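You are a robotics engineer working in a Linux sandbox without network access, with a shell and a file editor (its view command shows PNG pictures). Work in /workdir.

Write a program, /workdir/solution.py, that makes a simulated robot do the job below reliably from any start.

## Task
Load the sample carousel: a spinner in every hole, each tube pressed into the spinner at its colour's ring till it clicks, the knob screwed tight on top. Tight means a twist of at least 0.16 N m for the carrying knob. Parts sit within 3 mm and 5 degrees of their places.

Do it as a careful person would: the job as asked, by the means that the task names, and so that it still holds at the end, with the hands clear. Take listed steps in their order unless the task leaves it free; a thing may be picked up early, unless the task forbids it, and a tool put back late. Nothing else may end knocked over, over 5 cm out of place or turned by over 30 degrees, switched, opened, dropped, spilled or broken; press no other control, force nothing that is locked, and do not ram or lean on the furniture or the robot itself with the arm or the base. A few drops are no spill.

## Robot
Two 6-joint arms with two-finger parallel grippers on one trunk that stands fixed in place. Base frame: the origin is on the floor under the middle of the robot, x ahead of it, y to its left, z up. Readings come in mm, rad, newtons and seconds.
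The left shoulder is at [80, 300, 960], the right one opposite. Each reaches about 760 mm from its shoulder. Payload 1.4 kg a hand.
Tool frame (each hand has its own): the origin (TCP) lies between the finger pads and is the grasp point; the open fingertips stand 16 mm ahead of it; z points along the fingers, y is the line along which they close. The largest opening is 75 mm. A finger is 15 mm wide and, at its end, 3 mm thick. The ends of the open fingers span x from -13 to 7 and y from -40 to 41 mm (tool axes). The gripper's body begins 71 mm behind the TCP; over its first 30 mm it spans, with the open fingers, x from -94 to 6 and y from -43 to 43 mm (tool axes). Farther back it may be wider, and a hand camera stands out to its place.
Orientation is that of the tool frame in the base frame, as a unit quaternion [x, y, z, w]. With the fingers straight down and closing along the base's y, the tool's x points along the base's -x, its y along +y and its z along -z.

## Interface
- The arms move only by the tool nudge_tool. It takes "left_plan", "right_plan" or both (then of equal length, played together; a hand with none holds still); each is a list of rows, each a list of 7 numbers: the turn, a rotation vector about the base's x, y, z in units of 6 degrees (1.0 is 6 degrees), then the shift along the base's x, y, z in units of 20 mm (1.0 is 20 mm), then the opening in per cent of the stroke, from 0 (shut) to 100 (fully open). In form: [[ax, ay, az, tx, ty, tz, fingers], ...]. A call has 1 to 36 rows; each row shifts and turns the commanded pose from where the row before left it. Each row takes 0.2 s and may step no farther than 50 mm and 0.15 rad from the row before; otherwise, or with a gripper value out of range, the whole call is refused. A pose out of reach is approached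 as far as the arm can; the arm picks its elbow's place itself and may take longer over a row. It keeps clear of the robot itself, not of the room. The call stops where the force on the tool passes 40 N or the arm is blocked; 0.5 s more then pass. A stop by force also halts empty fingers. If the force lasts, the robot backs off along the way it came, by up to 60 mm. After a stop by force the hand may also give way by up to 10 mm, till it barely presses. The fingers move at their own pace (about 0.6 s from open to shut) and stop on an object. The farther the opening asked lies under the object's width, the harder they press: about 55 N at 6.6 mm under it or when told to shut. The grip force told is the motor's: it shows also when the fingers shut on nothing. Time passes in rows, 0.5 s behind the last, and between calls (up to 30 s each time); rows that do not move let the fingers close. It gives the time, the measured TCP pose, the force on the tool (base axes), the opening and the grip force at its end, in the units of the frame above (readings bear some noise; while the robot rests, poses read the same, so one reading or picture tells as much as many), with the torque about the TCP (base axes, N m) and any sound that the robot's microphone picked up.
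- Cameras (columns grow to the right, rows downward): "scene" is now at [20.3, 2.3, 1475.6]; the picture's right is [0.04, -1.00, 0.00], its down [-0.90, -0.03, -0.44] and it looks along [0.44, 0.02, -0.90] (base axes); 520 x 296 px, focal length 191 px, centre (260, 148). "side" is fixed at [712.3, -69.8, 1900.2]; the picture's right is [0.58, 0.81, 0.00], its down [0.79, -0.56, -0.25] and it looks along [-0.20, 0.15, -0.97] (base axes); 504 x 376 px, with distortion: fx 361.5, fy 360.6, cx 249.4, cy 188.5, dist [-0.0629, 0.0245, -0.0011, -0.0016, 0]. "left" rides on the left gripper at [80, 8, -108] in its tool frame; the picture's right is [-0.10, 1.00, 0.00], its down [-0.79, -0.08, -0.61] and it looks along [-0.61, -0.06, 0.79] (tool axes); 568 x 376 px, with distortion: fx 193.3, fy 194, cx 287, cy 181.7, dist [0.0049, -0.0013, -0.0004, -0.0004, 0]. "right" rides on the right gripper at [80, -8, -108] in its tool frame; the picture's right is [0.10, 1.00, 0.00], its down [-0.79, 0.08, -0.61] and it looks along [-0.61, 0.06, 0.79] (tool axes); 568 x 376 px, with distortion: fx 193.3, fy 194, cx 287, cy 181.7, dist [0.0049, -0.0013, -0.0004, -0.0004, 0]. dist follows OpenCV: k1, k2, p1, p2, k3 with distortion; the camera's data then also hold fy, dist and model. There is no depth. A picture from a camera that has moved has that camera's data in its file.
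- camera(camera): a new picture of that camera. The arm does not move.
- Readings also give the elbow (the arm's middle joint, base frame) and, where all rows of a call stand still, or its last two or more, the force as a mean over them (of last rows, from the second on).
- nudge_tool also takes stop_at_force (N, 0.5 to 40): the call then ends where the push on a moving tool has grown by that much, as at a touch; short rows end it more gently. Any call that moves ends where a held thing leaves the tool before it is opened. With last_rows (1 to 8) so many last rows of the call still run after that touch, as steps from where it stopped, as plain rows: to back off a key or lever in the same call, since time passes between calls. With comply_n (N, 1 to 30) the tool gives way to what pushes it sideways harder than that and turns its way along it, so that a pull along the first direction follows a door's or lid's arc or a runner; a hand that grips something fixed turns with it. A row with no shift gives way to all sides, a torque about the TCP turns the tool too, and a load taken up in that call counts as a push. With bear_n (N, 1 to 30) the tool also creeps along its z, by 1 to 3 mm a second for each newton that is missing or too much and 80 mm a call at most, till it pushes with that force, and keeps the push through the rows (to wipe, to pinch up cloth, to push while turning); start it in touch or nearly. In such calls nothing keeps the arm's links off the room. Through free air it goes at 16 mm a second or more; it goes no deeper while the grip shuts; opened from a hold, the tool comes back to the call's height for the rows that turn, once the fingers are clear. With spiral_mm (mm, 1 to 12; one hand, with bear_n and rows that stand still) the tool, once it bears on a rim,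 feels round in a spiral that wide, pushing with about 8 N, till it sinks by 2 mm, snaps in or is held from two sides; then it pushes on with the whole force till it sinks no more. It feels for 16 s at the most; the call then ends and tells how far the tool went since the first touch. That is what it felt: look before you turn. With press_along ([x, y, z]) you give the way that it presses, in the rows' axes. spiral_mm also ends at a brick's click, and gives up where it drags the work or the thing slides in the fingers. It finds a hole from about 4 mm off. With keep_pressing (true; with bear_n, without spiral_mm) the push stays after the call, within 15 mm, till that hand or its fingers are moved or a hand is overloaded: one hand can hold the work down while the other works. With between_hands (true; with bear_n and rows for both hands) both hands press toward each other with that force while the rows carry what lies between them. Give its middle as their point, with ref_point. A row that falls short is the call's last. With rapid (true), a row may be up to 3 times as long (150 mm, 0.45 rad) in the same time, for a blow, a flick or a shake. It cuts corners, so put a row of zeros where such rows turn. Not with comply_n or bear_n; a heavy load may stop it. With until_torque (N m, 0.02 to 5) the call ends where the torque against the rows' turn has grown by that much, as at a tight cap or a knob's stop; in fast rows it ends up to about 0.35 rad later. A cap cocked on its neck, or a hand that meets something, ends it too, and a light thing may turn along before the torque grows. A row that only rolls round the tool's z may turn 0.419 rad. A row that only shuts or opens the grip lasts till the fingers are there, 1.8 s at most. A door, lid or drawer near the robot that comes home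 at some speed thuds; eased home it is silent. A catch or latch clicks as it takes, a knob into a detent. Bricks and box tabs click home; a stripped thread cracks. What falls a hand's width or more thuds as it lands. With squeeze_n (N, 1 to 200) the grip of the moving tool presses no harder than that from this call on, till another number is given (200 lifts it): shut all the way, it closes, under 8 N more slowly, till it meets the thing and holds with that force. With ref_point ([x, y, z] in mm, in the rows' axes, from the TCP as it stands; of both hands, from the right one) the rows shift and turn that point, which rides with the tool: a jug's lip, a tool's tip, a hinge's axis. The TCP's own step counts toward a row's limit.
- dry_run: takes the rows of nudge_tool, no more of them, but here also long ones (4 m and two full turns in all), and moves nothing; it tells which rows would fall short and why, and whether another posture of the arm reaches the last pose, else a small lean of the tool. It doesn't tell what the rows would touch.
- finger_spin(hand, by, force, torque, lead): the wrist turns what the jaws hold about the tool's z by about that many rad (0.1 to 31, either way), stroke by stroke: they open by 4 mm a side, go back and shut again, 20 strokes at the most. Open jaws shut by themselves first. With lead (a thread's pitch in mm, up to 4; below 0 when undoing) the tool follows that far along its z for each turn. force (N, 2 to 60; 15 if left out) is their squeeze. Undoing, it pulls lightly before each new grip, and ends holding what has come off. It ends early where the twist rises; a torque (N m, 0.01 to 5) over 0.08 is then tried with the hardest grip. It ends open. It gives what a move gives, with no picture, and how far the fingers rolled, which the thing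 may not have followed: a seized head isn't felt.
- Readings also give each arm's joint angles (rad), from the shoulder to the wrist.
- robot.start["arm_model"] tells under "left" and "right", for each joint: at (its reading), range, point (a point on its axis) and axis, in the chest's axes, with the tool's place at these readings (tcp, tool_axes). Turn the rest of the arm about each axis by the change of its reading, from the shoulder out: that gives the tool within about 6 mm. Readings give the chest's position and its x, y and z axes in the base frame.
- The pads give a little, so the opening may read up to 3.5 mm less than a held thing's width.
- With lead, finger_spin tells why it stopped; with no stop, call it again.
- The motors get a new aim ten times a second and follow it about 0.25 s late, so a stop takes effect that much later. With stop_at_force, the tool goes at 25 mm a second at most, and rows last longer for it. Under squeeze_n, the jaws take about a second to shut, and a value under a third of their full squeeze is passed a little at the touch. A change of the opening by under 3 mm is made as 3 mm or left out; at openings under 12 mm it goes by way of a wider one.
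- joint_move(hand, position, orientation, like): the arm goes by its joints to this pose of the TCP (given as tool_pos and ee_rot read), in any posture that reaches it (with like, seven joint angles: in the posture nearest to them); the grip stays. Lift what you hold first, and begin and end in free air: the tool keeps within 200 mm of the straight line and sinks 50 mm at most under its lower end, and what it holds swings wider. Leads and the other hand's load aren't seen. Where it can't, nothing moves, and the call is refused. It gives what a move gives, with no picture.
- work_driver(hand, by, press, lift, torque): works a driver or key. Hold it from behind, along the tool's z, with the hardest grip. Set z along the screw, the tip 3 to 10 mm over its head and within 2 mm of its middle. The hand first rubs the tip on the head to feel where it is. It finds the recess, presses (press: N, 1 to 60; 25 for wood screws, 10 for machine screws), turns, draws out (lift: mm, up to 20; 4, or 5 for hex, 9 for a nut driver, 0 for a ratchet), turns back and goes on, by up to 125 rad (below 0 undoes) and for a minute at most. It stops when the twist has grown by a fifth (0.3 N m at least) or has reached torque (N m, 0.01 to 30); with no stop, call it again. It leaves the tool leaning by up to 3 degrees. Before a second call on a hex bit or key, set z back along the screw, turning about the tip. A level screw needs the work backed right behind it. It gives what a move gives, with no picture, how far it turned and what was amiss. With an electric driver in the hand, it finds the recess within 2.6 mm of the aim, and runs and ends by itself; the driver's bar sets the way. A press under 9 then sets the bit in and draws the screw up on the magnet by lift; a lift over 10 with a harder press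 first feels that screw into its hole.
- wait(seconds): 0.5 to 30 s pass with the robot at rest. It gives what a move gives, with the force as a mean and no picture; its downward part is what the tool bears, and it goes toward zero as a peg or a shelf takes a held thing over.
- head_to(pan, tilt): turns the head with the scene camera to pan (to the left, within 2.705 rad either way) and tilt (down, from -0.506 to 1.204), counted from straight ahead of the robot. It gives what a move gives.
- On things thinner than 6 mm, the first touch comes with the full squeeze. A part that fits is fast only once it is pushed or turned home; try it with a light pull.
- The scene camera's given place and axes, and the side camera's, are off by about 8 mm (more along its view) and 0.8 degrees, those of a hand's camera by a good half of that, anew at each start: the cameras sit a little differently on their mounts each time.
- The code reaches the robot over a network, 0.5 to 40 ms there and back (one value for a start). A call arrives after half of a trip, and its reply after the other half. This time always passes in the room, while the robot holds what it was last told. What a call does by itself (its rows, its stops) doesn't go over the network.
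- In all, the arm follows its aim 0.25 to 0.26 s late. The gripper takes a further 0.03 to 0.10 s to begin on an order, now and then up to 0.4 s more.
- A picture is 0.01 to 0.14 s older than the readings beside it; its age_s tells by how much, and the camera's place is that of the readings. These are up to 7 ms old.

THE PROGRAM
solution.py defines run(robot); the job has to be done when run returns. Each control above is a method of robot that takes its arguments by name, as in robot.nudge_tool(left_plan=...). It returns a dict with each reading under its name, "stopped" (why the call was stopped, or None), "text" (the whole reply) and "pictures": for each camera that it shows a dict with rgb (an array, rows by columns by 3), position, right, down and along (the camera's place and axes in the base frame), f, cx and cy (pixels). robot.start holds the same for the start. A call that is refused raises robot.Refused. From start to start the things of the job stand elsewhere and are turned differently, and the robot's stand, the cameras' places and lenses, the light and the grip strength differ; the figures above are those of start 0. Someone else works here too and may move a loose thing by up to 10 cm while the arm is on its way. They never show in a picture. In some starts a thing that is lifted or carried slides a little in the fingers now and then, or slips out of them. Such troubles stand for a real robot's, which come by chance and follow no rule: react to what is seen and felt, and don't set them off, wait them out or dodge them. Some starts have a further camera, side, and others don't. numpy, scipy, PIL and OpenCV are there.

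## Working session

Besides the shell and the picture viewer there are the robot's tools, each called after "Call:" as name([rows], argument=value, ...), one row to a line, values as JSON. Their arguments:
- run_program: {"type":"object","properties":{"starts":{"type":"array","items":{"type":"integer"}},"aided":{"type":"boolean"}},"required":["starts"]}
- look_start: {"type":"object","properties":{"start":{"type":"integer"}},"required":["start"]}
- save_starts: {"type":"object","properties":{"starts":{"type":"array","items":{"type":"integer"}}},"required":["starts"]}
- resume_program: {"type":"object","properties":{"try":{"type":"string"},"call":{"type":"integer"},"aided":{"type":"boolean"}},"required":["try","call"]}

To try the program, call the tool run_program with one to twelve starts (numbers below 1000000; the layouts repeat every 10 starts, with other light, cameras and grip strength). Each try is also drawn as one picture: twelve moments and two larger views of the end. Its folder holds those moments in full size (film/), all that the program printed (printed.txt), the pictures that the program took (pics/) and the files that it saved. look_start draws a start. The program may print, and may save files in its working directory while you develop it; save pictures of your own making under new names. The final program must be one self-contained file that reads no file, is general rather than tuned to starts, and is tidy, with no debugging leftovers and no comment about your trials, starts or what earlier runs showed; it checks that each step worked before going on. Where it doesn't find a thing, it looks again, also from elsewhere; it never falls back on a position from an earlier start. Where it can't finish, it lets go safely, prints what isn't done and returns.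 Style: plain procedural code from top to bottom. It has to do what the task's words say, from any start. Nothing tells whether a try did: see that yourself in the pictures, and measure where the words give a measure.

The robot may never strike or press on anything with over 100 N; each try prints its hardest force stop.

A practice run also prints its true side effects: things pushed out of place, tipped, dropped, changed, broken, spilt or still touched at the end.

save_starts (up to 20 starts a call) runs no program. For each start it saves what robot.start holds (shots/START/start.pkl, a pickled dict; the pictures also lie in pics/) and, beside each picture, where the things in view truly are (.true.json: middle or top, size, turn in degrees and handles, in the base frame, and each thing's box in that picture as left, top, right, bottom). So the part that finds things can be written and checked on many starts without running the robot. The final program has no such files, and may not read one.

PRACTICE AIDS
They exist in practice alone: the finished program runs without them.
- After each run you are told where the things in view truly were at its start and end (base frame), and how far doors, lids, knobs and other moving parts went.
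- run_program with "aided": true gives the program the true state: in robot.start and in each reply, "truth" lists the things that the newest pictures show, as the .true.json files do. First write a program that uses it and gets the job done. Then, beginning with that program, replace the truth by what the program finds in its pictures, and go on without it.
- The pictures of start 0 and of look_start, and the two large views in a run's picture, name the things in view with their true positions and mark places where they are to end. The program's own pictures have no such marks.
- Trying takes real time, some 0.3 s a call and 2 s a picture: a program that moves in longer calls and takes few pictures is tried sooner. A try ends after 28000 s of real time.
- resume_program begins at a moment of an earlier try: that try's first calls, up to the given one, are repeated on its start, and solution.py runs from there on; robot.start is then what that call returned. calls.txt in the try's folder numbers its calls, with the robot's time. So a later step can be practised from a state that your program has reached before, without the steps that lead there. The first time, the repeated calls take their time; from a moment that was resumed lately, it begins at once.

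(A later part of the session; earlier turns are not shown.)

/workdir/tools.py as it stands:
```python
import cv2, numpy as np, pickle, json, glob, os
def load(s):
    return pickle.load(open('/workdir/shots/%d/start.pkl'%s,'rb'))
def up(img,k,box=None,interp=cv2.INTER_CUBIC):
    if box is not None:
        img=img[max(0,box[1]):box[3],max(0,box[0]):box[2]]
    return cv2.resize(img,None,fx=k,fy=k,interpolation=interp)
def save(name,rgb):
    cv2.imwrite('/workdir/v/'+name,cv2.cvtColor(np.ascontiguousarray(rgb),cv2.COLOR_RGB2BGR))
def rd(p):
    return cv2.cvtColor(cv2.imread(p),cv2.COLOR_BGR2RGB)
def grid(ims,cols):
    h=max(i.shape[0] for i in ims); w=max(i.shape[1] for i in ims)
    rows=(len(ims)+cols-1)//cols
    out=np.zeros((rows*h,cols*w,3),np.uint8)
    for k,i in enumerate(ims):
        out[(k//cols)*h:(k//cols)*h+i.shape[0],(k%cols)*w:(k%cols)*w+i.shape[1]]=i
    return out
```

View /workdir/v/a.png

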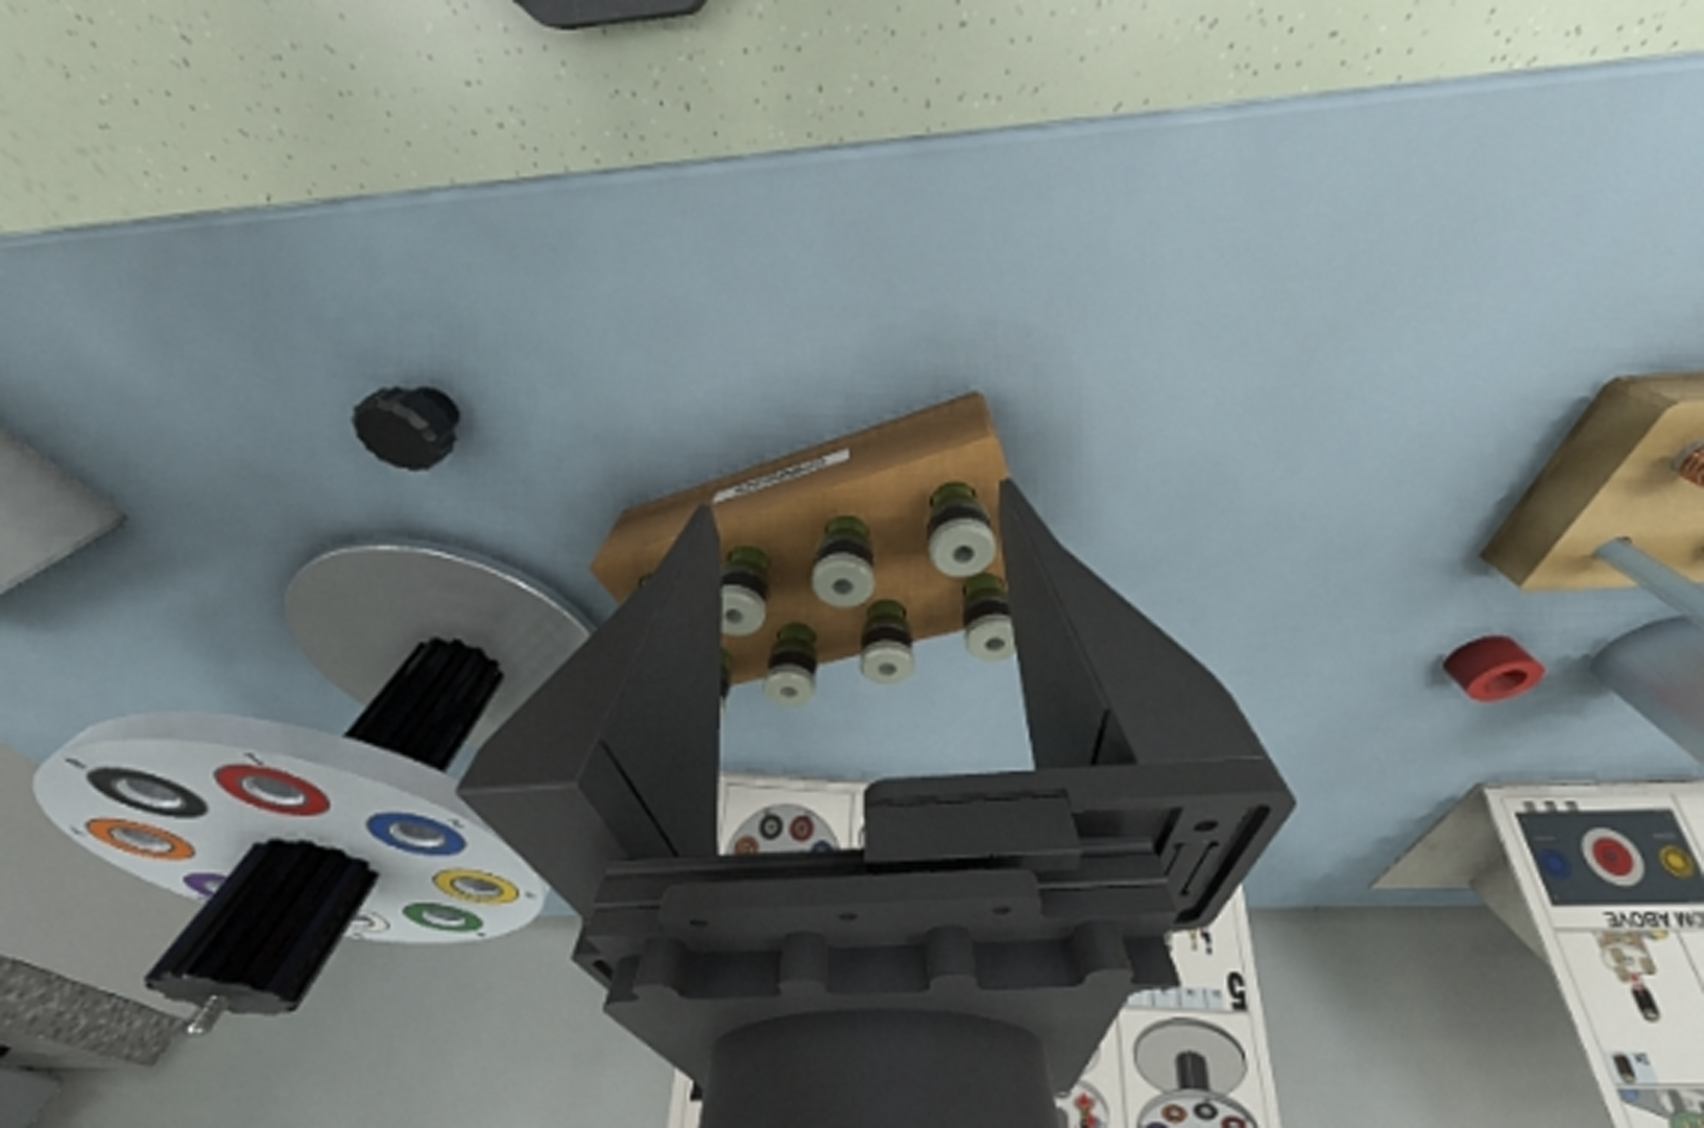

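View /workdir/v/b.png

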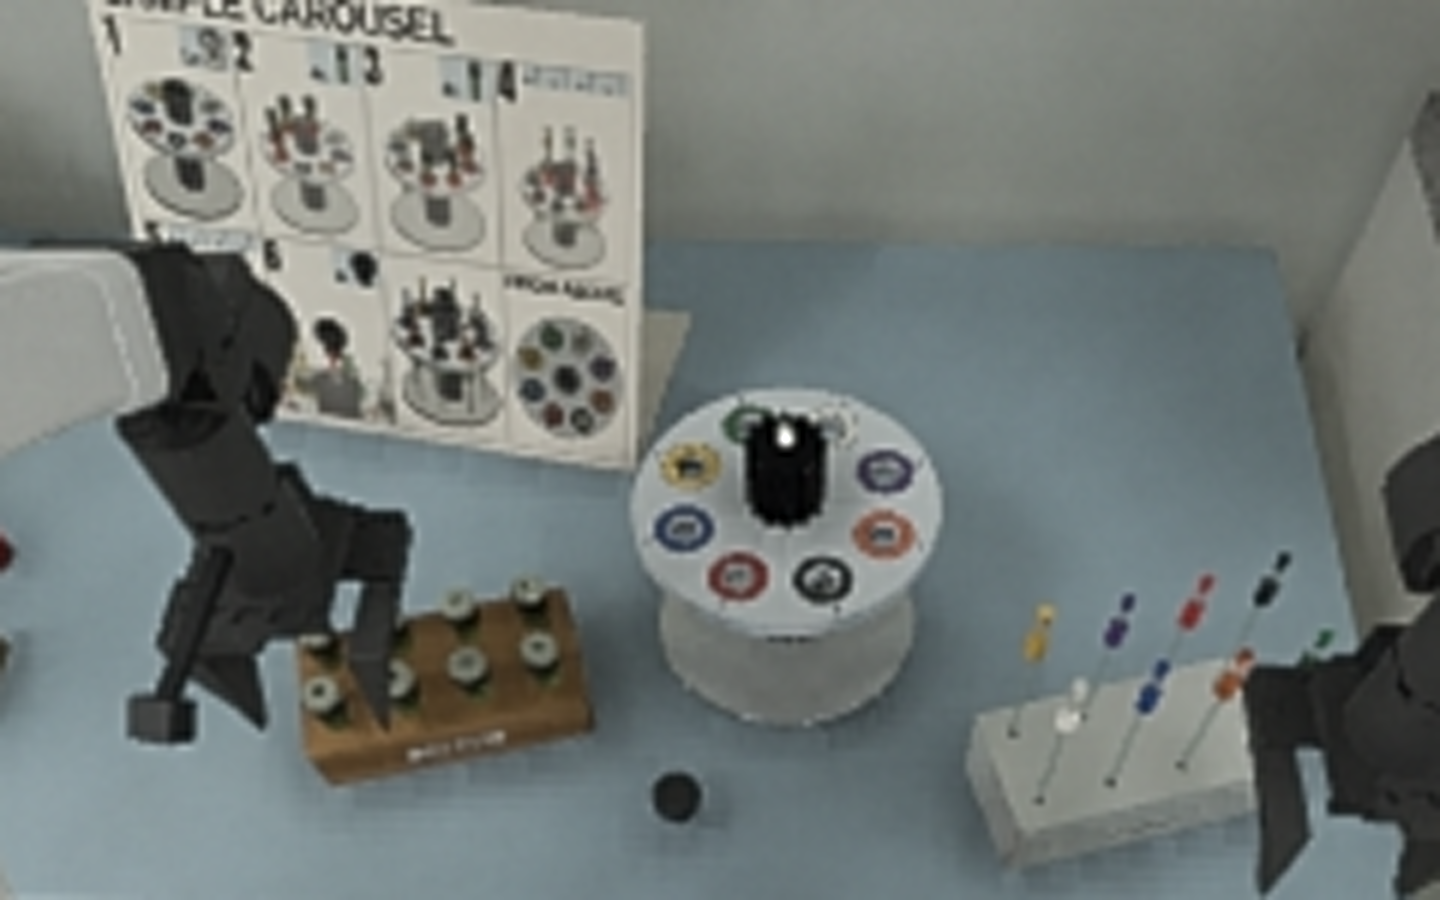

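View /workdir/v/c.png

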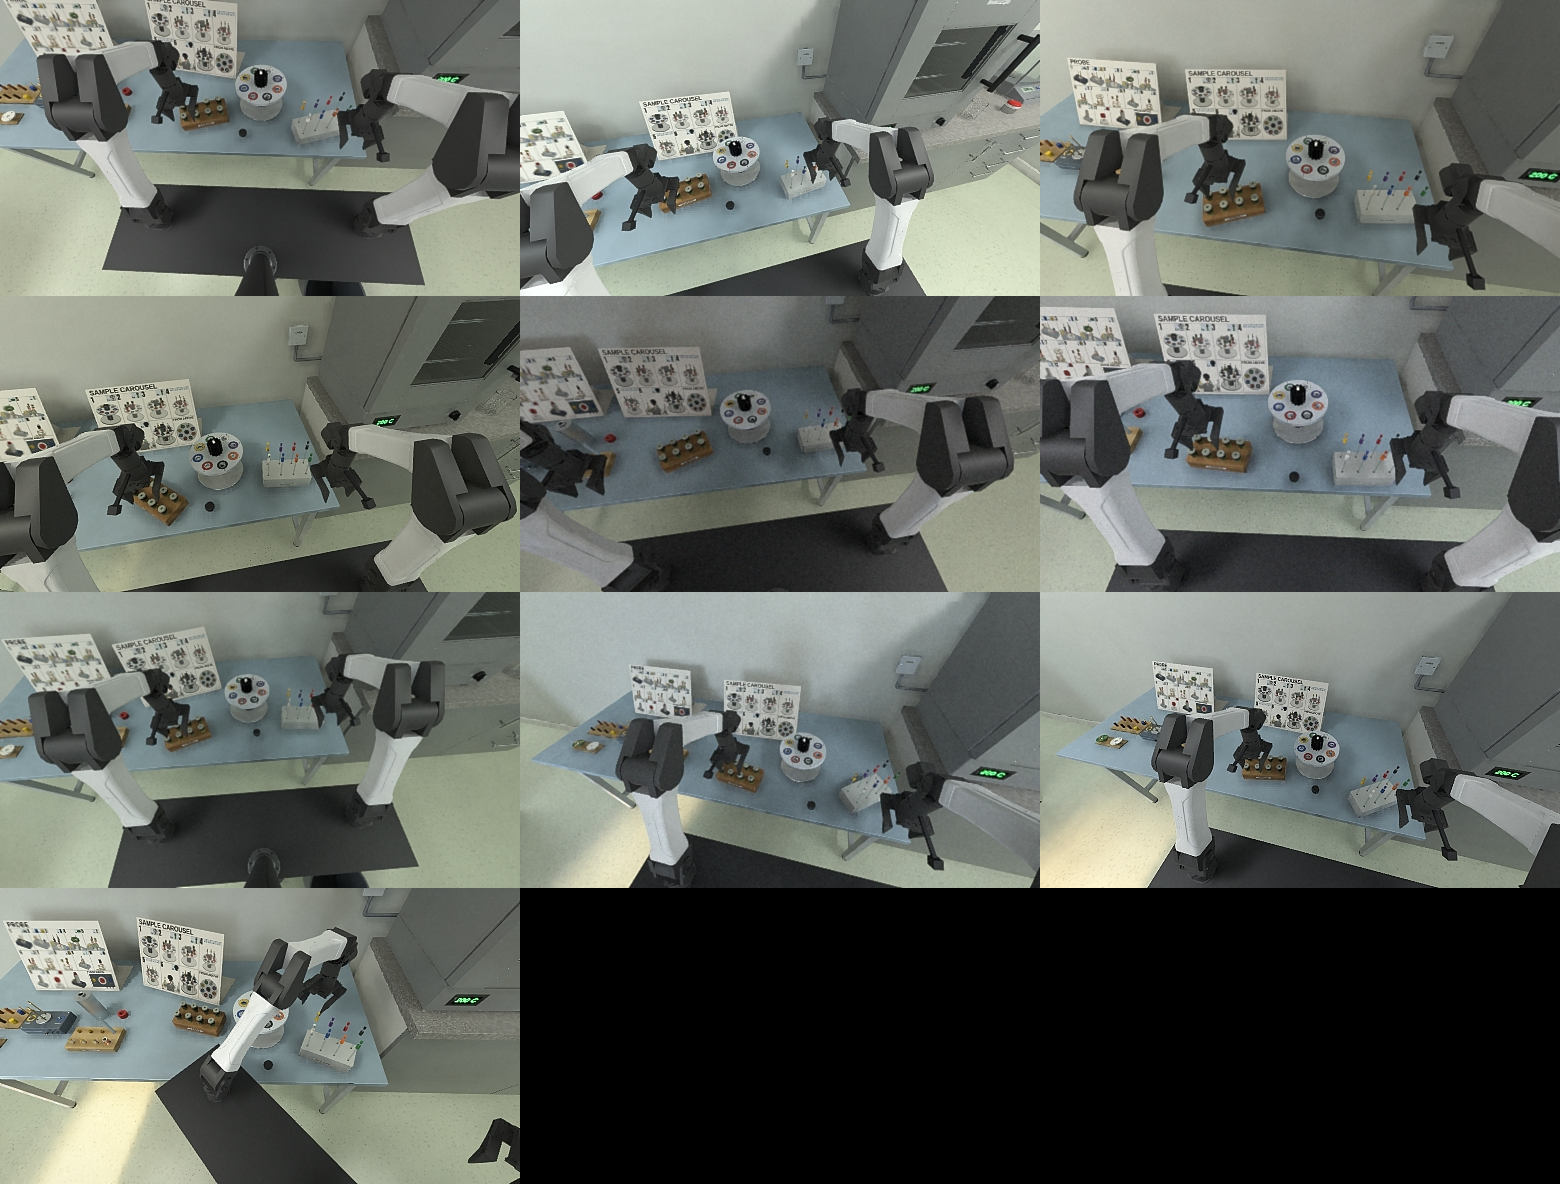

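```bash
cd /workdir; python3 -c "
from tools import *
for s in [0,10,1,11,2,12,3,13,4,14,15,6,16,7,17,8,18,9,19]:
    d=load(s)
    T={}
    for f in glob.glob('shots/%d/pics/*.true.json'%s):
        for t in json.load(open(f))['things']:
            T[(t['name'],tuple(t['centre']))]=t
    car=[t for t in T.values() if t['name']=='sample carousel']
    sp=np.array([t['centre'] for t in T.values() if t['name']=='carousel spinner'])
    tb=[t for t in T.values() if 'tube' in t['name']]
    oth=[(t['name'],t['centre'],t['size']) for t in T.values() if 'tube' not in t['name'] and 'carousel' not in t['name']]
    print(s,list(d['pictures']),'car',car[0]['centre'],car[0]['yaw'],'sp',len(sp),sp.mean(0).round(),'tb',len(tb),np.mean([t['centre'] for t in tb],0).round(),tb[0]['yaw'],oth, 'f',d['pictures']['scene']['f'],d['pictures']['left']['f'],d['pictures']['left']['rgb'].shape,d['pictures']['scene']['rgb'].shape,d['pictures']['scene']['position'])
"
```

```text
0 ['scene', 'right', 'left', 'side'] car [583.0, 21.0, 839.0] -91.0 sp 8 [503. 269. 783.] tb 7 [ 439. -207.  836.] 17.0 [] f 191.4 193.3 (376, 568, 3) (296, 520, 3) [  20.3    2.3 1475.6]
10 ['scene', 'right', 'left', 'side'] car [583.0, 21.0, 839.0] -91.0 sp 8 [503. 269. 783.] tb 7 [ 439. -207.  836.] 17.0 [] f 227.7 193.3 (376, 568, 3) (296, 520, 3) [  32.4    3.2 1487.5]
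1 ['scene', 'right', 'left', 'side'] car [629.0, 33.0, 839.0] -89.0 sp 8 [544. 279. 783.] tb 7 [ 470. -234.  836.] 8.0 [] f 185.1 193.3 (376, 568, 3) (296, 520, 3) [  38.2  -21.3 1498.7]
11 ['scene', 'right', 'left', 'side'] car [629.0, 33.0, 839.0] -89.0 sp 8 [544. 279. 783.] tb 7 [ 470. -234.  836.] 8.0 [] f 226.0 193.3 (376, 568, 3) (296, 520, 3) [  40.8   12.1 1499.8]
2 ['scene', 'right', 'left', 'side'] car [611.0, 26.0, 839.0] -87.0 sp 8 [446. 291. 783.] tb 7 [ 493. -218.  836.] 7.0 [] f 238.3 193.3 (376, 568, 3) (296, 520, 3) [  41.1   10.6 1500. ]
12 ['scene', 'right', 'left', 'side'] car [611.0, 26.0, 839.0] -87.0 sp 8 [446. 291. 783.] tb 7 [ 493. -218.  836.] 7.0 [] f 217.7 193.3 (376, 568, 3) (296, 520, 3) [  31.9   -9.4 1487.5]
3 ['scene', 'right', 'left', 'side'] car [571.0, 79.0, 839.0] -95.0 sp 8 [461. 318. 783.] tb 7 [ 491. -178.  836.] -7.0 [] f 203.4 193.3 (376, 568, 3) (296, 520, 3) [  38.   -13.2 1495.9]
13 ['scene', 'right', 'left', 'side'] car [571.0, 79.0, 839.0] -95.0 sp 8 [461. 318. 783.] tb 7 [ 491. -178.  836.] -7.0 [] f 244.4 193.3 (376, 568, 3) (296, 520, 3) [  29.6   18.5 1486.7]
4 ['scene', 'right', 'left', 'side'] car [616.0, 48.0, 839.0] -93.0 sp 8 [509. 321. 783.] tb 7 [ 488. -251.  836.] 3.0 [] f 197.1 193.3 (376, 568, 3) (296, 520, 3) [  28.8   -9.8 1484.1]
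14 ['scene', 'right', 'left', 'side'] car [616.0, 48.0, 839.0] -93.0 sp 8 [509. 321. 783.] tb 7 [ 488. -251.  836.] 3.0 [] f 218.1 193.3 (376, 568, 3) (296, 520, 3) [  35.7    6.1 1491.7]
15 ['scene', 'right', 'left', 'side'] car [605.0, 30.0, 839.0] -86.0 sp 8 [444. 296. 783.] tb 7 [ 398. -184.  836.] 1.0 [] f 236.3 193.3 (376, 568, 3) (296, 520, 3) [  30.2    3.5 1485. ]
6 ['scene', 'right', 'left', 'side'] car [628.0, 22.0, 839.0] -87.0 sp 8 [482. 320. 783.] tb 7 [ 519. -218.  836.] -6.0 [] f 177.7 193.3 (376, 568, 3) (296, 520, 3) [  25.    -5.4 1479.8]
16 ['scene', 'right', 'left', 'side'] car [628.0, 22.0, 839.0] -87.0 sp 8 [482. 320. 783.] tb 7 [ 519. -218.  836.] -6.0 [] f 193.2 193.3 (376, 568, 3) (296, 520, 3) [  32.6  -12.  1488.7]
7 ['scene', 'right', 'left', 'side'] car [589.0, 31.0, 839.0] -87.0 sp 8 [461. 300. 783.] tb 7 [ 473. -250.  836.] 35.0 [] f 179.4 193.3 (376, 568, 3) (296, 520, 3) [  39.    18.6 1498.9]
17 ['scene', 'right', 'left', 'side'] car [589.0, 31.0, 839.0] -87.0 sp 8 [461. 300. 783.] tb 7 [ 473. -250.  836.] 35.0 [] f 206.5 193.3 (376, 568, 3) (296, 520, 3) [  33.3   21.9 1492.1]
8 ['scene', 'right', 'left', 'side'] car [584.0, 59.0, 839.0] -90.0 sp 8 [485. 288. 783.] tb 7 [ 433. -212.  836.] 32.0 [] f 177.2 193.3 (376, 568, 3) (296, 520, 3) [  38.2   17.4 1497.4]
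18 ['scene', 'right', 'left', 'side'] car [584.0, 59.0, 839.0] -90.0 sp 8 [485. 288. 783.] tb 7 [ 433. -212.  836.] 32.0 [] f 180.4 193.3 (376, 568, 3) (296, 520, 3) [  41.2   -2.5 1499.2]
9 ['scene', 'right', 'left', 'side'] car [364.0, 433.0, 839.0] -48.0 sp 8 [200. 642. 783.] tb 7 [455. 180. 836.] 22.0 [] f 205.1 193.3 (376, 568, 3) (296, 520, 3) [   5.7   55.8 1484.8]
19 ['scene', 'right', 'left', 'side'] car [364.0, 433.0, 839.0] -48.0 sp 8 [200. 642. 783.] tb 7 [455. 180. 836.] 22.0 [] f 205.5 193.3 (376, 568, 3) (296, 520, 3) [  18.5   52.9 1480.8]
```

Call:
look_start(start=9)

```text
clock: 0.0
left_tool_pos: [500.0, 303.0, 885.2]
left_ee_rot: [0.01, 1.0, 0.01, 0.009]
left_ft_force: [-0.4, -0.2, 0.2]
left_wrist_torque: [0.03, 0.03, 0.0]
left_opening: 75.0
left_grip_force: 0.1
left_joint angles: [0.002, 0.904, 0.0, 0.895, 1.325, 1.588, -0.017]
left_elbow: [287.1, 299.9, 1123.1]
right_tool_pos: [398.6, -306.6, 883.8]
right_ee_rot: [-0.003, 1.0, -0.01, 0.007]
right_ft_force: [-0.1, -0.5, -0.5]
right_wrist_torque: [-0.01, 0.02, 0.0]
right_opening: 75.0
right_grip_force: 0.1
right_joint angles: [-0.009, 0.463, 0.0, 1.637, 1.028, 1.59, -0.016]
right_elbow: [198.1, -300.9, 1196.2]
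chest position: [-0.1, -0.1, 960.1]
chest axes: [[1.0, 0.0, 0.0], [0.0, 1.0, 0.0], [0.0, 0.0, 1.0]]
head pan, tilt: [0.822, 0.99]
pictures: runs/002_start9/pics/000_scene.png, runs/002_start9/pics/000_right.png, runs/002_start9/pics/000_left.png, runs/002_start9/pics/000_side.png
```

View /workdir/runs/002_start9/pics/000_side.png

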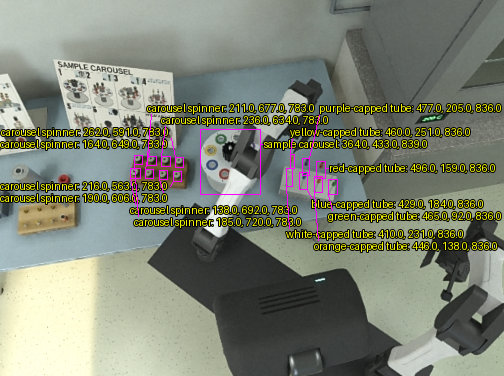

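```bash
cd /workdir; python3 -c "
from tools import *
ims=[]
for s in [0,1,2,3,4,15,6,7,8,9]:
    d=load(s); 
    ims.append(d['pictures']['side']['rgb'])
save('c.png',grid(ims,4))
ims=[]
for s in [1,2,3,6,8,9]:
    d=load(s); 
    ims.append(d['pictures']['right']['rgb'] if s!=9 else d['pictures']['left']['rgb'])
save('b.png',grid(ims,3))
"
```

```text
(no output)
```

View /workdir/v/b.png

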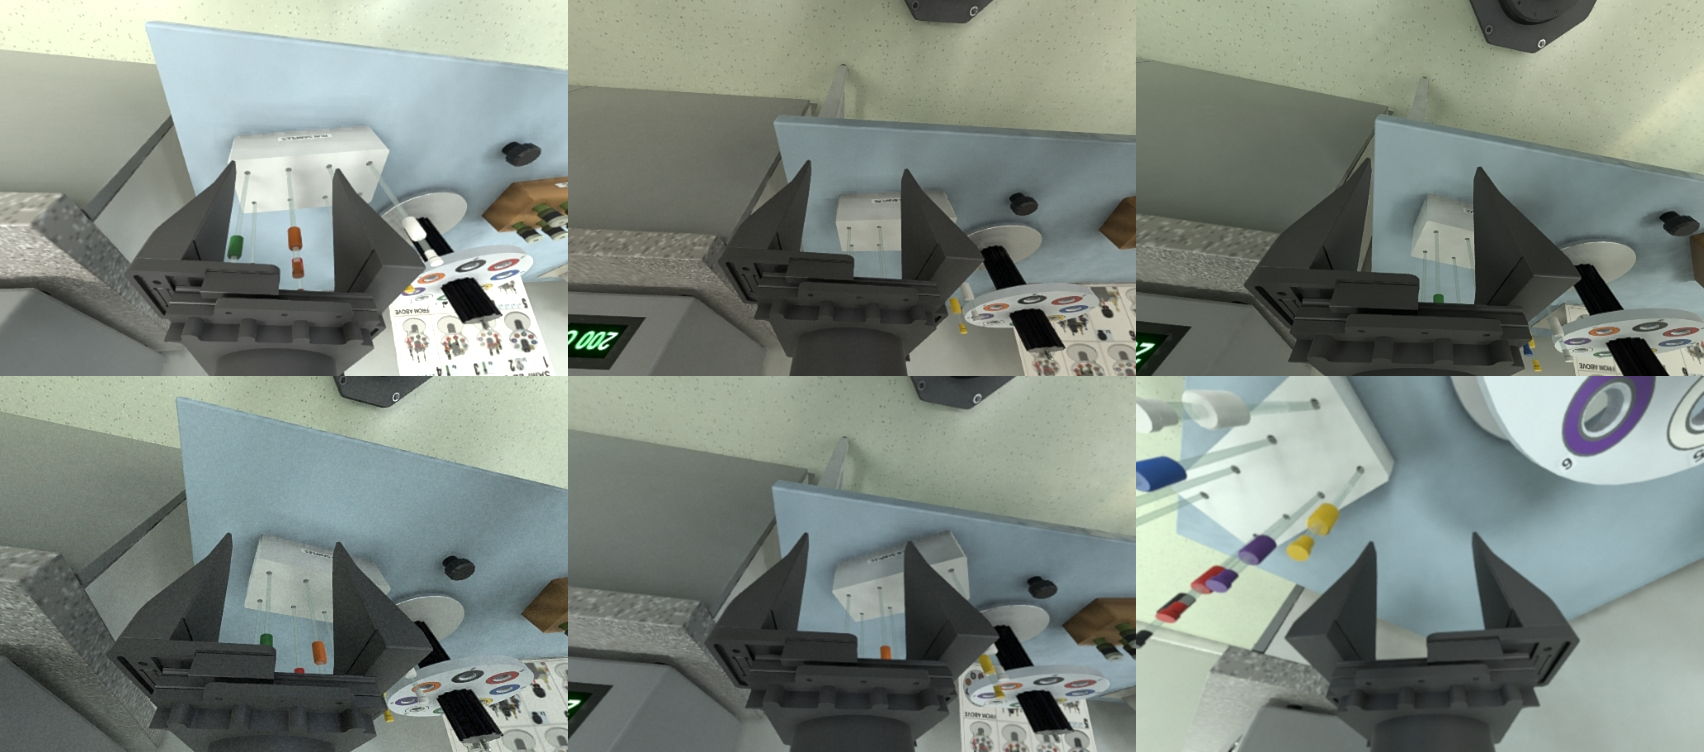

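View /workdir/v/c.png

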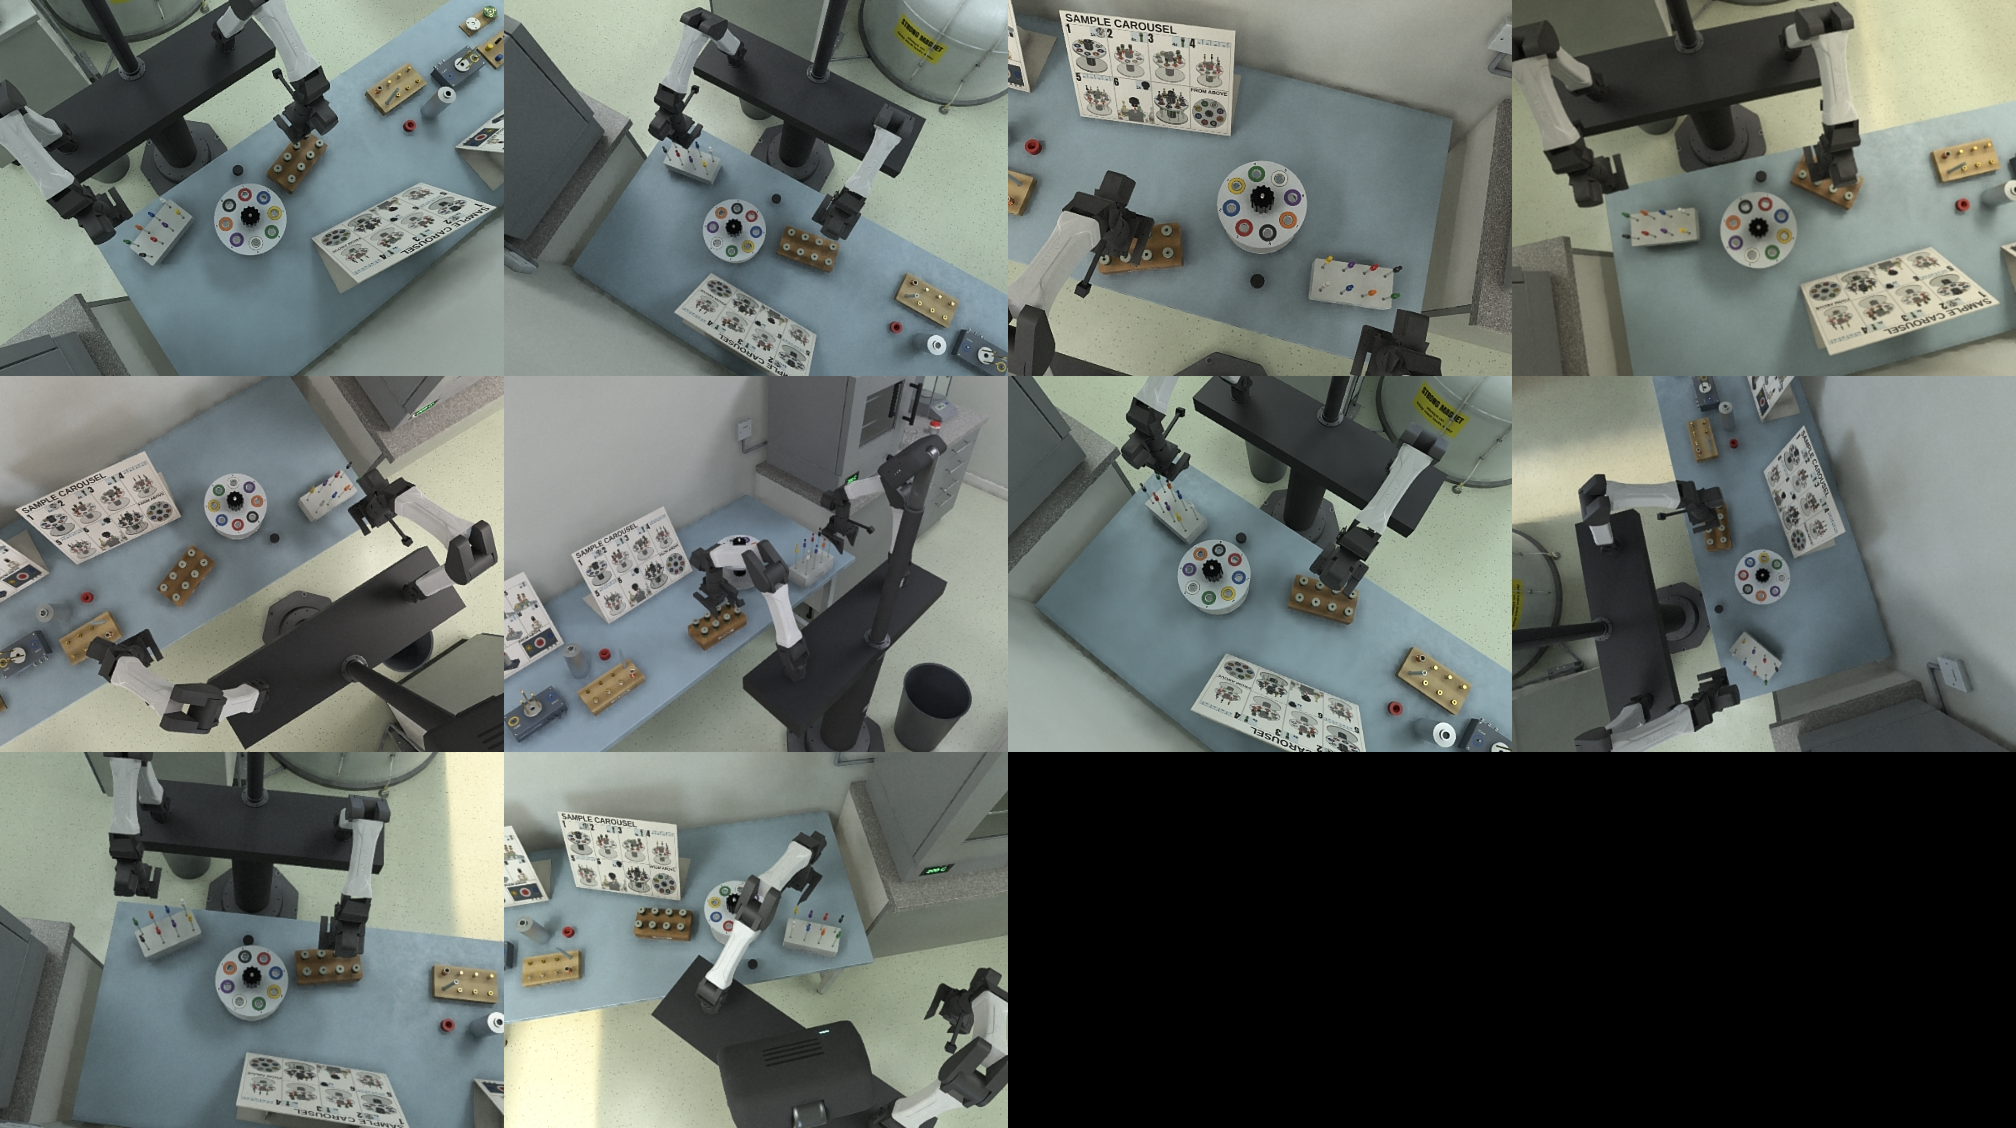

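```bash
cd /workdir; cat > kin.py <<'EOF'
import numpy as np
from scipy.spatial.transform import Rotation as Rot
def rotv(v): return Rot.from_rotvec(v).as_matrix()
def logr(R): return Rot.from_matrix(R).as_rotvec()
def toolR(az,tilt,roll=0.):
    R0=np.diag([-1.,1,-1])
    return rotv([0,0,az])@rotv([0,-tilt,0])@R0@rotv([0,0,roll])
J=[0,1,3,4,5,6]
def fk(m,q,chest=np.array([0,0,960.])):
    R=np.eye(3);p=np.zeros(3);ax=[];pt=[]
    for k,j in enumerate(J):
        a=np.array(m['axis'][j]);a=a/np.linalg.norm(a);c=np.array(m['point'][j])
        ax.append(R@a);pt.append(R@c+p+chest)
        Rj=rotv(a*(q[k]-m['at'][j]))
        p=R@(c-Rj@c)+p;R=R@Rj
    T=np.array(m['tool_axes']).T
    u,_,v=np.linalg.svd(T);T=u@v
    return R@np.array(m['tcp'])+p+chest,R@T,np.array(ax),np.array(pt)
def ik(m,P,R,q0=None):
    lo=np.array([m['range'][j][0] for j in J]);hi=np.array([m['range'][j][1] for j in J]);lo[2]=0.26
    q=np.array([m['at'][j] for j in J]) if q0 is None else np.array(q0,float)
    for it in range(60):
        p,r,ax,pt=fk(m,q)
        e=np.r_[P-p,200*logr(R@r.T)]
        if np.linalg.norm(e)<0.05:break
        Jm=np.vstack([np.cross(ax,p-pt).T,200*ax.T])
        d=Jm.T@np.linalg.solve(Jm@Jm.T+25*np.eye(6),e)
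        d*=min(1,0.4/np.abs(d).max())
        q=np.clip(q+d,lo,hi)
    return q,np.linalg.norm(e)
EOF
python3 -c "
from kin import *; from tools import *
np.set_printoptions(precision=2,suppress=True)
for s in [0,1,2,3,4,15,6,7,8,9,10,11,12]:
  d=load(s)
  for h in ['left','right']:
    p=d['pictures'][h];R=Rot.from_quat(d[h+'_ee_rot']).as_matrix()
    print(s,h,R.T@(p['position']-d[h+'_tool_pos']),R.T@p['along'],R.T@p['right'],p['f'],p['cx'],p['cy'],p['dist'],end=' | ' if h=='left' else '\n')
m=load(0)['arm_model']['left']
for z in [780,900,930,960,1000,1040,1080]:
    o=[]
    for t in [0,15,30,45,60,75,90]:
        ok=[r for r in range(150,800,10) if ik(m,np.array([60+r,300,z]),toolR(0,np.radians(t)))[1]<0.5]
        o.append((t,min(ok),max(ok)) if ok else None)
    print(z,o)
"
```

```text
0 left [  80.04    7.63 -106.44] [-0.61 -0.06  0.79] [-0.1  1.   0. ] 193.3 287.0 181.7 [ 0. -0. -0. -0.  0.] | 0 right [  80.09   -8.65 -108.43] [-0.61  0.06  0.79] [0.1 1.  0. ] 193.3 287.0 181.7 [ 0. -0. -0. -0.  0.]
1 left [  79.04    8.08 -105.87] [-0.61 -0.06  0.79] [-0.1  1.   0. ] 193.3 287.0 181.7 [ 0. -0. -0. -0.  0.] | 1 right [  79.89   -6.72 -108.77] [-0.61  0.06  0.79] [0.1 1.  0. ] 193.3 287.0 181.7 [ 0. -0. -0. -0.  0.]
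2 left [  79.39    7.61 -106.38] [-0.61 -0.06  0.79] [-0.1  1.  -0. ] 193.3 287.0 181.7 [ 0. -0. -0. -0.  0.] | 2 right [  79.6    -7.41 -108.55] [-0.61  0.06  0.79] [ 0.1  1.  -0. ] 193.3 287.0 181.7 [ 0. -0. -0. -0.  0.]
3 left [  79.78    8.17 -106.18] [-0.61 -0.06  0.79] [-0.1  1.   0. ] 193.3 287.0 181.7 [ 0. -0. -0. -0.  0.] | 3 right [  80.41   -7.41 -108.43] [-0.61  0.06  0.79] [0.1 1.  0. ] 193.3 287.0 181.7 [ 0. -0. -0. -0.  0.]
4 left [  79.76    7.88 -106.25] [-0.61 -0.06  0.79] [-0.1  1.   0. ] 193.3 287.0 181.7 [ 0. -0. -0. -0.  0.] | 4 right [  80.32   -7.05 -108.34] [-0.61  0.06  0.79] [0.1 1.  0. ] 193.3 287.0 181.7 [ 0. -0. -0. -0.  0.]
15 left [  79.63    8.55 -106.14] [-0.61 -0.06  0.79] [-0.1   0.99  0.  ] 193.3 287.0 181.7 [ 0. -0. -0. -0.  0.] | 15 right [  80.55   -7.51 -108.77] [-0.61  0.06  0.79] [ 0.1  1.  -0. ] 193.3 287.0 181.7 [ 0. -0. -0. -0.  0.]
6 left [  80.05    7.81 -106.28] [-0.61 -0.06  0.79] [-0.1  1.  -0. ] 193.3 287.0 181.7 [ 0. -0. -0. -0.  0.] | 6 right [  79.9    -8.64 -108.43] [-0.61  0.06  0.79] [ 0.1  1.  -0. ] 193.3 287.0 181.7 [ 0. -0. -0. -0.  0.]
7 left [  79.9     7.65 -106.6 ] [-0.61 -0.06  0.79] [-0.1  1.   0. ] 193.3 287.0 181.7 [ 0. -0. -0. -0.  0.] | 7 right [  79.27   -8.42 -108.5 ] [-0.61  0.06  0.79] [0.1 1.  0. ] 193.3 287.0 181.7 [ 0. -0. -0. -0.  0.]
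8 left [  79.79    8.27 -106.5 ] [-0.61 -0.06  0.79] [-0.1  1.   0. ] 193.3 287.0 181.7 [ 0. -0. -0. -0.  0.] | 8 right [  80.82   -7.39 -108.41] [-0.61  0.06  0.79] [0.1 1.  0. ] 193.3 287.0 181.7 [ 0. -0. -0. -0.  0.]
9 left [  79.36    8.11 -106.19] [-0.61 -0.06  0.79] [-0.1  1.   0. ] 193.3 287.0 181.7 [ 0. -0. -0. -0.  0.] | 9 right [  79.53   -7.07 -108.3 ] [-0.61  0.06  0.79] [ 0.1  1.  -0. ] 193.3 287.0 181.7 [ 0. -0. -0. -0.  0.]
10 left [  79.71    7.8  -106.49] [-0.61 -0.06  0.79] [-0.1   0.99  0.  ] 193.3 287.0 181.7 [ 0. -0. -0. -0.  0.] | 10 right [  79.13   -8.15 -108.33] [-0.61  0.06  0.79] [0.1 1.  0. ] 193.3 287.0 181.7 [ 0. -0. -0. -0.  0.]
11 left [  79.24    7.71 -106.71] [-0.61 -0.06  0.79] [-0.1  1.  -0. ] 193.3 287.0 181.7 [ 0. -0. -0. -0.  0.] | 11 right [  79.37   -7.34 -108.5 ] [-0.61  0.06  0.79] [ 0.1  1.  -0. ] 193.3 287.0 181.7 [ 0. -0. -0. -0.  0.]
12 left [  79.62    7.35 -106.08] [-0.61 -0.06  0.79] [-0.1  1.   0. ] 193.3 287.0 181.7 [ 0. -0. -0. -0.  0.] | 12 right [  79.65   -7.42 -108.63] [-0.61  0.06  0.79] [ 0.1  1.  -0. ] 193.3 287.0 181.7 [ 0. -0. -0. -0.  0.]
780 [(0, 150, 480), (15, 150, 550), (30, 180, 610), (45, 250, 670), (60, 290, 720), (75, 440, 750), (90, 570, 750)]
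900 [(0, 150, 450), (15, 150, 520), (30, 150, 580), (45, 150, 650), (60, 180, 710), (75, 320, 750), (90, 470, 770)]
930 [(0, 150, 430), (15, 150, 500), (30, 150, 570), (45, 150, 640), (60, 170, 700), (75, 290, 750), (90, 390, 770)]
960 [(0, 150, 400), (15, 150, 490), (30, 150, 560), (45, 150, 630), (60, 150, 690), (75, 220, 740), (90, 340, 770)]
1000 [(0, 150, 350), (15, 150, 460), (30, 150, 540), (45, 150, 610), (60, 150, 680), (75, 190, 730), (90, 240, 760)]
1040 [None, (15, 150, 420), (30, 150, 510), (45, 150, 590), (60, 150, 660), (75, 160, 720), (90, 230, 760)]
1080 [None, (15, 180, 350), (30, 150, 480), (45, 150, 560), (60, 150, 640), (75, 150, 700), (90, 200, 740)]
```

```bash
cd /workdir; cat > explore_lib.py <<'EOF'
import pickle, time, os
LOG=[]
class Rig:
    def __init__(s,robot):
        s.r=robot; s.last=robot.start; LOG.append(('start',{},robot.start))
        s.cmd={h:s.pose(h) for h in ('left','right')}
    def call(s,name,**kw):
        t=time.time()
        o=getattr(s.r,name)(**kw)
        if 'left_tool_pos' in o: s.last=o
        LOG.append((name,kw,{k:v for k,v in o.items()}))
        s.dt=time.time()-t
        return o
    def pose(s,h):
        return np.array(s.last[h+'_tool_pos'],float),Rot.from_quat(s.last[h+'_ee_rot']).as_matrix()
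    def rel(s,h,dp,dr=(0,0,0),op=100,step=40,tail=0,**kw):
        dp=np.array(dp,float);dr=np.array(dr,float)
        n=max(1,int(np.ceil(max(np.linalg.norm(dp)/step,np.linalg.norm(dr)/0.12))))
        row=[float(x) for x in np.r_[np.degrees(dr)/6/n,dp/20/n,op]]
        return s.call('nudge_tool',**{h+'_plan':[row]*n+[[0,0,0,0,0,0,op]]*tail},**kw)
    def go(s,h,P,R,op=100,**kw):
        p,r=s.cmd[h]
        o=s.rel(h,np.array(P)-p,logr(R@r.T),op,**kw)
        s.cmd[h]=(np.array(P,float),R)
        p,r=s.pose(h)
        print(h,'go',np.round(P,1),'err',np.round(p-P,1),np.round(np.degrees(logr(r@R.T)),2),'F',o[h+'_ft_force'],o['stopped'],'t',o['clock'],'dt %.2f'%s.dt,list(o.get('pictures',{})))
        return o
    def pic(s,c):
        o=s.call('camera',camera=c); print('pic',c,len(LOG)-1,'dt %.2f'%s.dt); return o
def dump():
    pickle.dump(LOG,open('log.pkl','wb'))
EOF
cat > e1.py <<'EOF'
def run(robot):
    print(os.getcwd(), [a for a in dir(robot) if not a.startswith('_')])
    g=Rig(robot); rad=np.radians
    try:
        o=g.go('left',[400,300,1000],toolR(0,rad(20)))
        print(o['text']); print([k for k in o])
        o=g.pic('left'); print(o['text']); print([k for k in o])
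        g.go('right',[290,-300,1000],toolR(0,rad(20)))
        g.pic('right')
        g.go('right',[360,-240,1010],toolR(rad(15),rad(25)));g.pic('right')
        g.go('right',[340,-240,900],toolR(rad(15),rad(45)));g.pic('right')
        g.go('right',[300,-240,1000],toolR(rad(15),rad(45)))
        g.go('left',[470,80,1000],toolR(rad(-28),rad(20)));g.pic('left')
        g.go('left',[500,65,990],toolR(rad(-28),rad(25)));g.pic('left')
        g.go('left',[440,100,980],toolR(rad(-28),rad(45)));g.pic('left')
        g.go('left',[440,100,900],toolR(rad(-28),rad(55)));g.pic('left')
        g.go('left',[440,100,980],toolR(rad(-28),rad(45)))
        g.go('left',[600,330,1000],toolR(rad(0),rad(45)));g.pic('left')
        g.go('left',[420,280,900],toolR(rad(0),rad(30)));g.pic('left')
        g.go('left',[400,280,830],toolR(rad(0),rad(40)));g.pic('left')
        g.go('left',[400,280,1000],toolR(rad(0),rad(40)))
        g.go('right',[450,-60,1000],toolR(rad(30),rad(25)));g.pic('right')
        g.go('right',[450,-60,950],toolR(rad(30),rad(50)));g.pic('right')
        g.go('right',[300,-240,1000],toolR(rad(15),rad(45)))
        o=g.call('head_to',pan=0.,tilt=0.9); print(list(o.get('pictures',{})))
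        g.pic('scene')
    finally:
        dump()
EOF
cat kin.py explore_lib.py e1.py > solution.py
```

```text
(no output)
```

Call:
run_program(starts=[0], aided=true)

```text
start 0: the program ran to its end; ended at 24 s after 32 calls; force stops 0; side effects: none; picture: runs/003_start0/film.png
truly, at the start (base frame, mm): sample carousel middle [583.0, 21.0, 839.0], turned -91.0 degrees; carousel spinner middle [498.0, 190.0, 783.0], turned 16.0 degrees; carousel spinner middle [484.0, 238.0, 783.0], turned 41.0 degrees; carousel spinner middle [470.0, 286.0, 783.0], turned 66.0 degrees; carousel spinner middle [457.0, 334.0, 783.0], turned 91.0 degrees; carousel spinner middle [549.0, 204.0, 783.0], turned 116.0 degrees; carousel spinner middle [536.0, 252.0, 783.0], turned 141.0 degrees; carousel spinner middle [522.0, 300.0, 783.0], turned 166.0 degrees; carousel spinner middle [509.0, 349.0, 783.0], turned -169.0 degrees; red-capped tube middle [479.0, -233.0, 836.0], turned 17.0 degrees; blue-capped tube middle [414.0, -200.0, 836.0], turned 17.0 degrees; yellow-capped tube middle [451.0, -137.0, 836.0], turned 17.0 degrees; green-capped tube middle [441.0, -296.0, 836.0], turned 17.0 degrees; white-capped tube middle [400.0, -153.0, 836.0], turned 17.0 degrees; purple-capped tube middle [464.0, -185.0, 836.0], turned 17.0 degrees; orange-capped tube middle [427.0, -248.0, 836.0], turned 17.0 degrees
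truly, at the end (base frame, mm): sample carousel middle [583.0, 21.0, 839.0], turned -91.0 degrees; carousel spinner middle [498.0, 190.0, 783.0], turned 16.0 degrees; carousel spinner middle [484.0, 238.0, 783.0], turned 41.0 degrees; carousel spinner middle [470.0, 286.0, 783.0], turned 66.0 degrees; carousel spinner middle [457.0, 334.0, 783.0], turned 91.0 degrees; carousel spinner middle [549.0, 204.0, 783.0], turned 116.0 degrees; carousel spinner middle [536.0, 252.0, 783.0], turned 141.0 degrees; carousel spinner middle [522.0, 300.0, 783.0], turned 166.0 degrees; carousel spinner middle [509.0, 349.0, 783.0], turned -169.0 degrees; red-capped tube middle [479.0, -233.0, 836.0], turned 17.0 degrees; blue-capped tube middle [414.0, -200.0, 836.0], turned 17.0 degrees; yellow-capped tube middle [451.0, -137.0, 836.0], turned 17.0 degrees; green-capped tube middle [441.0, -296.0, 836.0], turned 17.0 degrees; white-capped tube middle [400.0, -153.0, 836.0], turned 17.0 degrees; purple-capped tube middle [464.0, -185.0, 836.0], turned 17.0 degrees; orange-capped tube middle [427.0, -248.0, 836.0], turned 17.0 degrees
d', 'text', 'clock', 'left_tool_pos', 'left_ee_rot', 'left_ft_force', 'left_wrist_torque', 'left_opening', 'left_grip_force', 'left_joint angles', 'left_elbow', 'right_tool_pos', 'right_ee_rot', 'right_ft_force', 'right_wrist_torque', 'right_opening', 'right_grip_force', 'right_joint angles', 'right_elbow', "left joints allow a turn about the tool's z of", 'chest position', 'chest axes', 'head pan, tilt', 'truth', 'pictures']
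pic left 2 dt 1.26
taken
['stopped', 'text', 'taken', 'truth', 'pictures']
right go [ 290 -300 1000] err [ 5.4 -0.6 -3.8] [-0.95 -0.51  0.76] F [-0.8, 0.8, -1.7] None t 2.3 dt 1.32 []
pic right 4 dt 1.11
right go [ 360 -240 1010] err [-7.8 -5.3 -3.4] [-0.62  1.69 -1.56] F [-2.4, -1.3, -1.3] None t 3.5 dt 1.06 []
pic right 6 dt 1.08
right go [ 340 -240  900] err [-16.1  -6.  -14.9] [-1.85  6.39 -0.84] F [2.3, 0.9, -0.1] None t 4.7 dt 0.97 []
pic right 8 dt 1.13
right go [ 300 -240 1000] err [12.1  3.6  1.2] [ 0.61 -2.04  0.7 ] F [0.6, -0.6, -1.6] None t 5.8 dt 1.01 []
left go [ 470   80 1000] err [ 5.9 -3.8  4.1] [-1.63 -2.15  0.78] F [-4.2, 1.6, -2.3] None t 7.5 dt 2.13 []
pic left 11 dt 1.37
left go [500  65 990] err [-10.3   5.7   0.4] [0.81 2.11 0.55] F [-4.1, 2.7, -2.5] None t 8.3 dt 0.53 []
pic left 13 dt 0.89
left go [440 100 980] err [ -9.8   2.2 -10.9] [2.04 4.53 0.42] F [1.2, -1.4, 0.4] None t 9.4 dt 0.79 []
pic left 15 dt 1.25
left go [440 100 900] err [-12.1   3.2  -6.9] [1.96 4.34 0.52] F [-1.8, -0.7, 1.2] None t 10.4 dt 0.70 []
pic left 17 dt 1.08
left go [440 100 980] err [ 14.8 -10.9   3.8] [-2.31 -3.6   0.48] F [0.1, -0.9, -0.7] None t 11.3 dt 1.07 []
left go [ 600  330 1000] err [ 0.5 -1.1  7.9] [ 0.02 -2.28  0.26] F [-4.1, 0.2, -1.5] None t 13.4 dt 1.81 []
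pic left 20 dt 1.15
left go [420 280 900] err [-5.2  0.2 -7.9] [-0.32  3.04 -1.03] F [1.9, 0.1, -0.1] None t 15.2 dt 1.82 []
pic left 22 dt 1.06
left go [400 280 830] err [-17.8   0.9  -7.7] [ 0.1   5.45 -0.94] F [0.7, 1.1, 0.9] None t 16.1 dt 0.76 []
pic left 24 dt 1.36
left go [ 400  280 1000] err [ 9.6 -0.4 -4.2] [-0.13 -1.58 -0.66] F [-0.1, 0.1, -1.6] None t 17.7 dt 1.71 []
right go [ 450  -60 1000] err [10.  -0.2  8.9] [ 1.61 -3.28 -1.11] F [-3.0, -1.9, -2.2] None t 19.4 dt 2.52 []
pic right 27 dt 1.69
right go [450 -60 950] err [ -8.3  -8.9 -21.2] [-2.78  5.09 -0.96] F [3.2, 1.2, 0.1] None t 20.7 dt 1.50 []
pic right 29 dt 1.39
right go [ 300 -240 1000] err [14.3  2.3 14.3] [ 0.82 -3.43 -1.17] F [-0.6, 1.5, 2.0] None t 22.5 dt 1.83 []
[]
pic scene 32 dt 1.29
```

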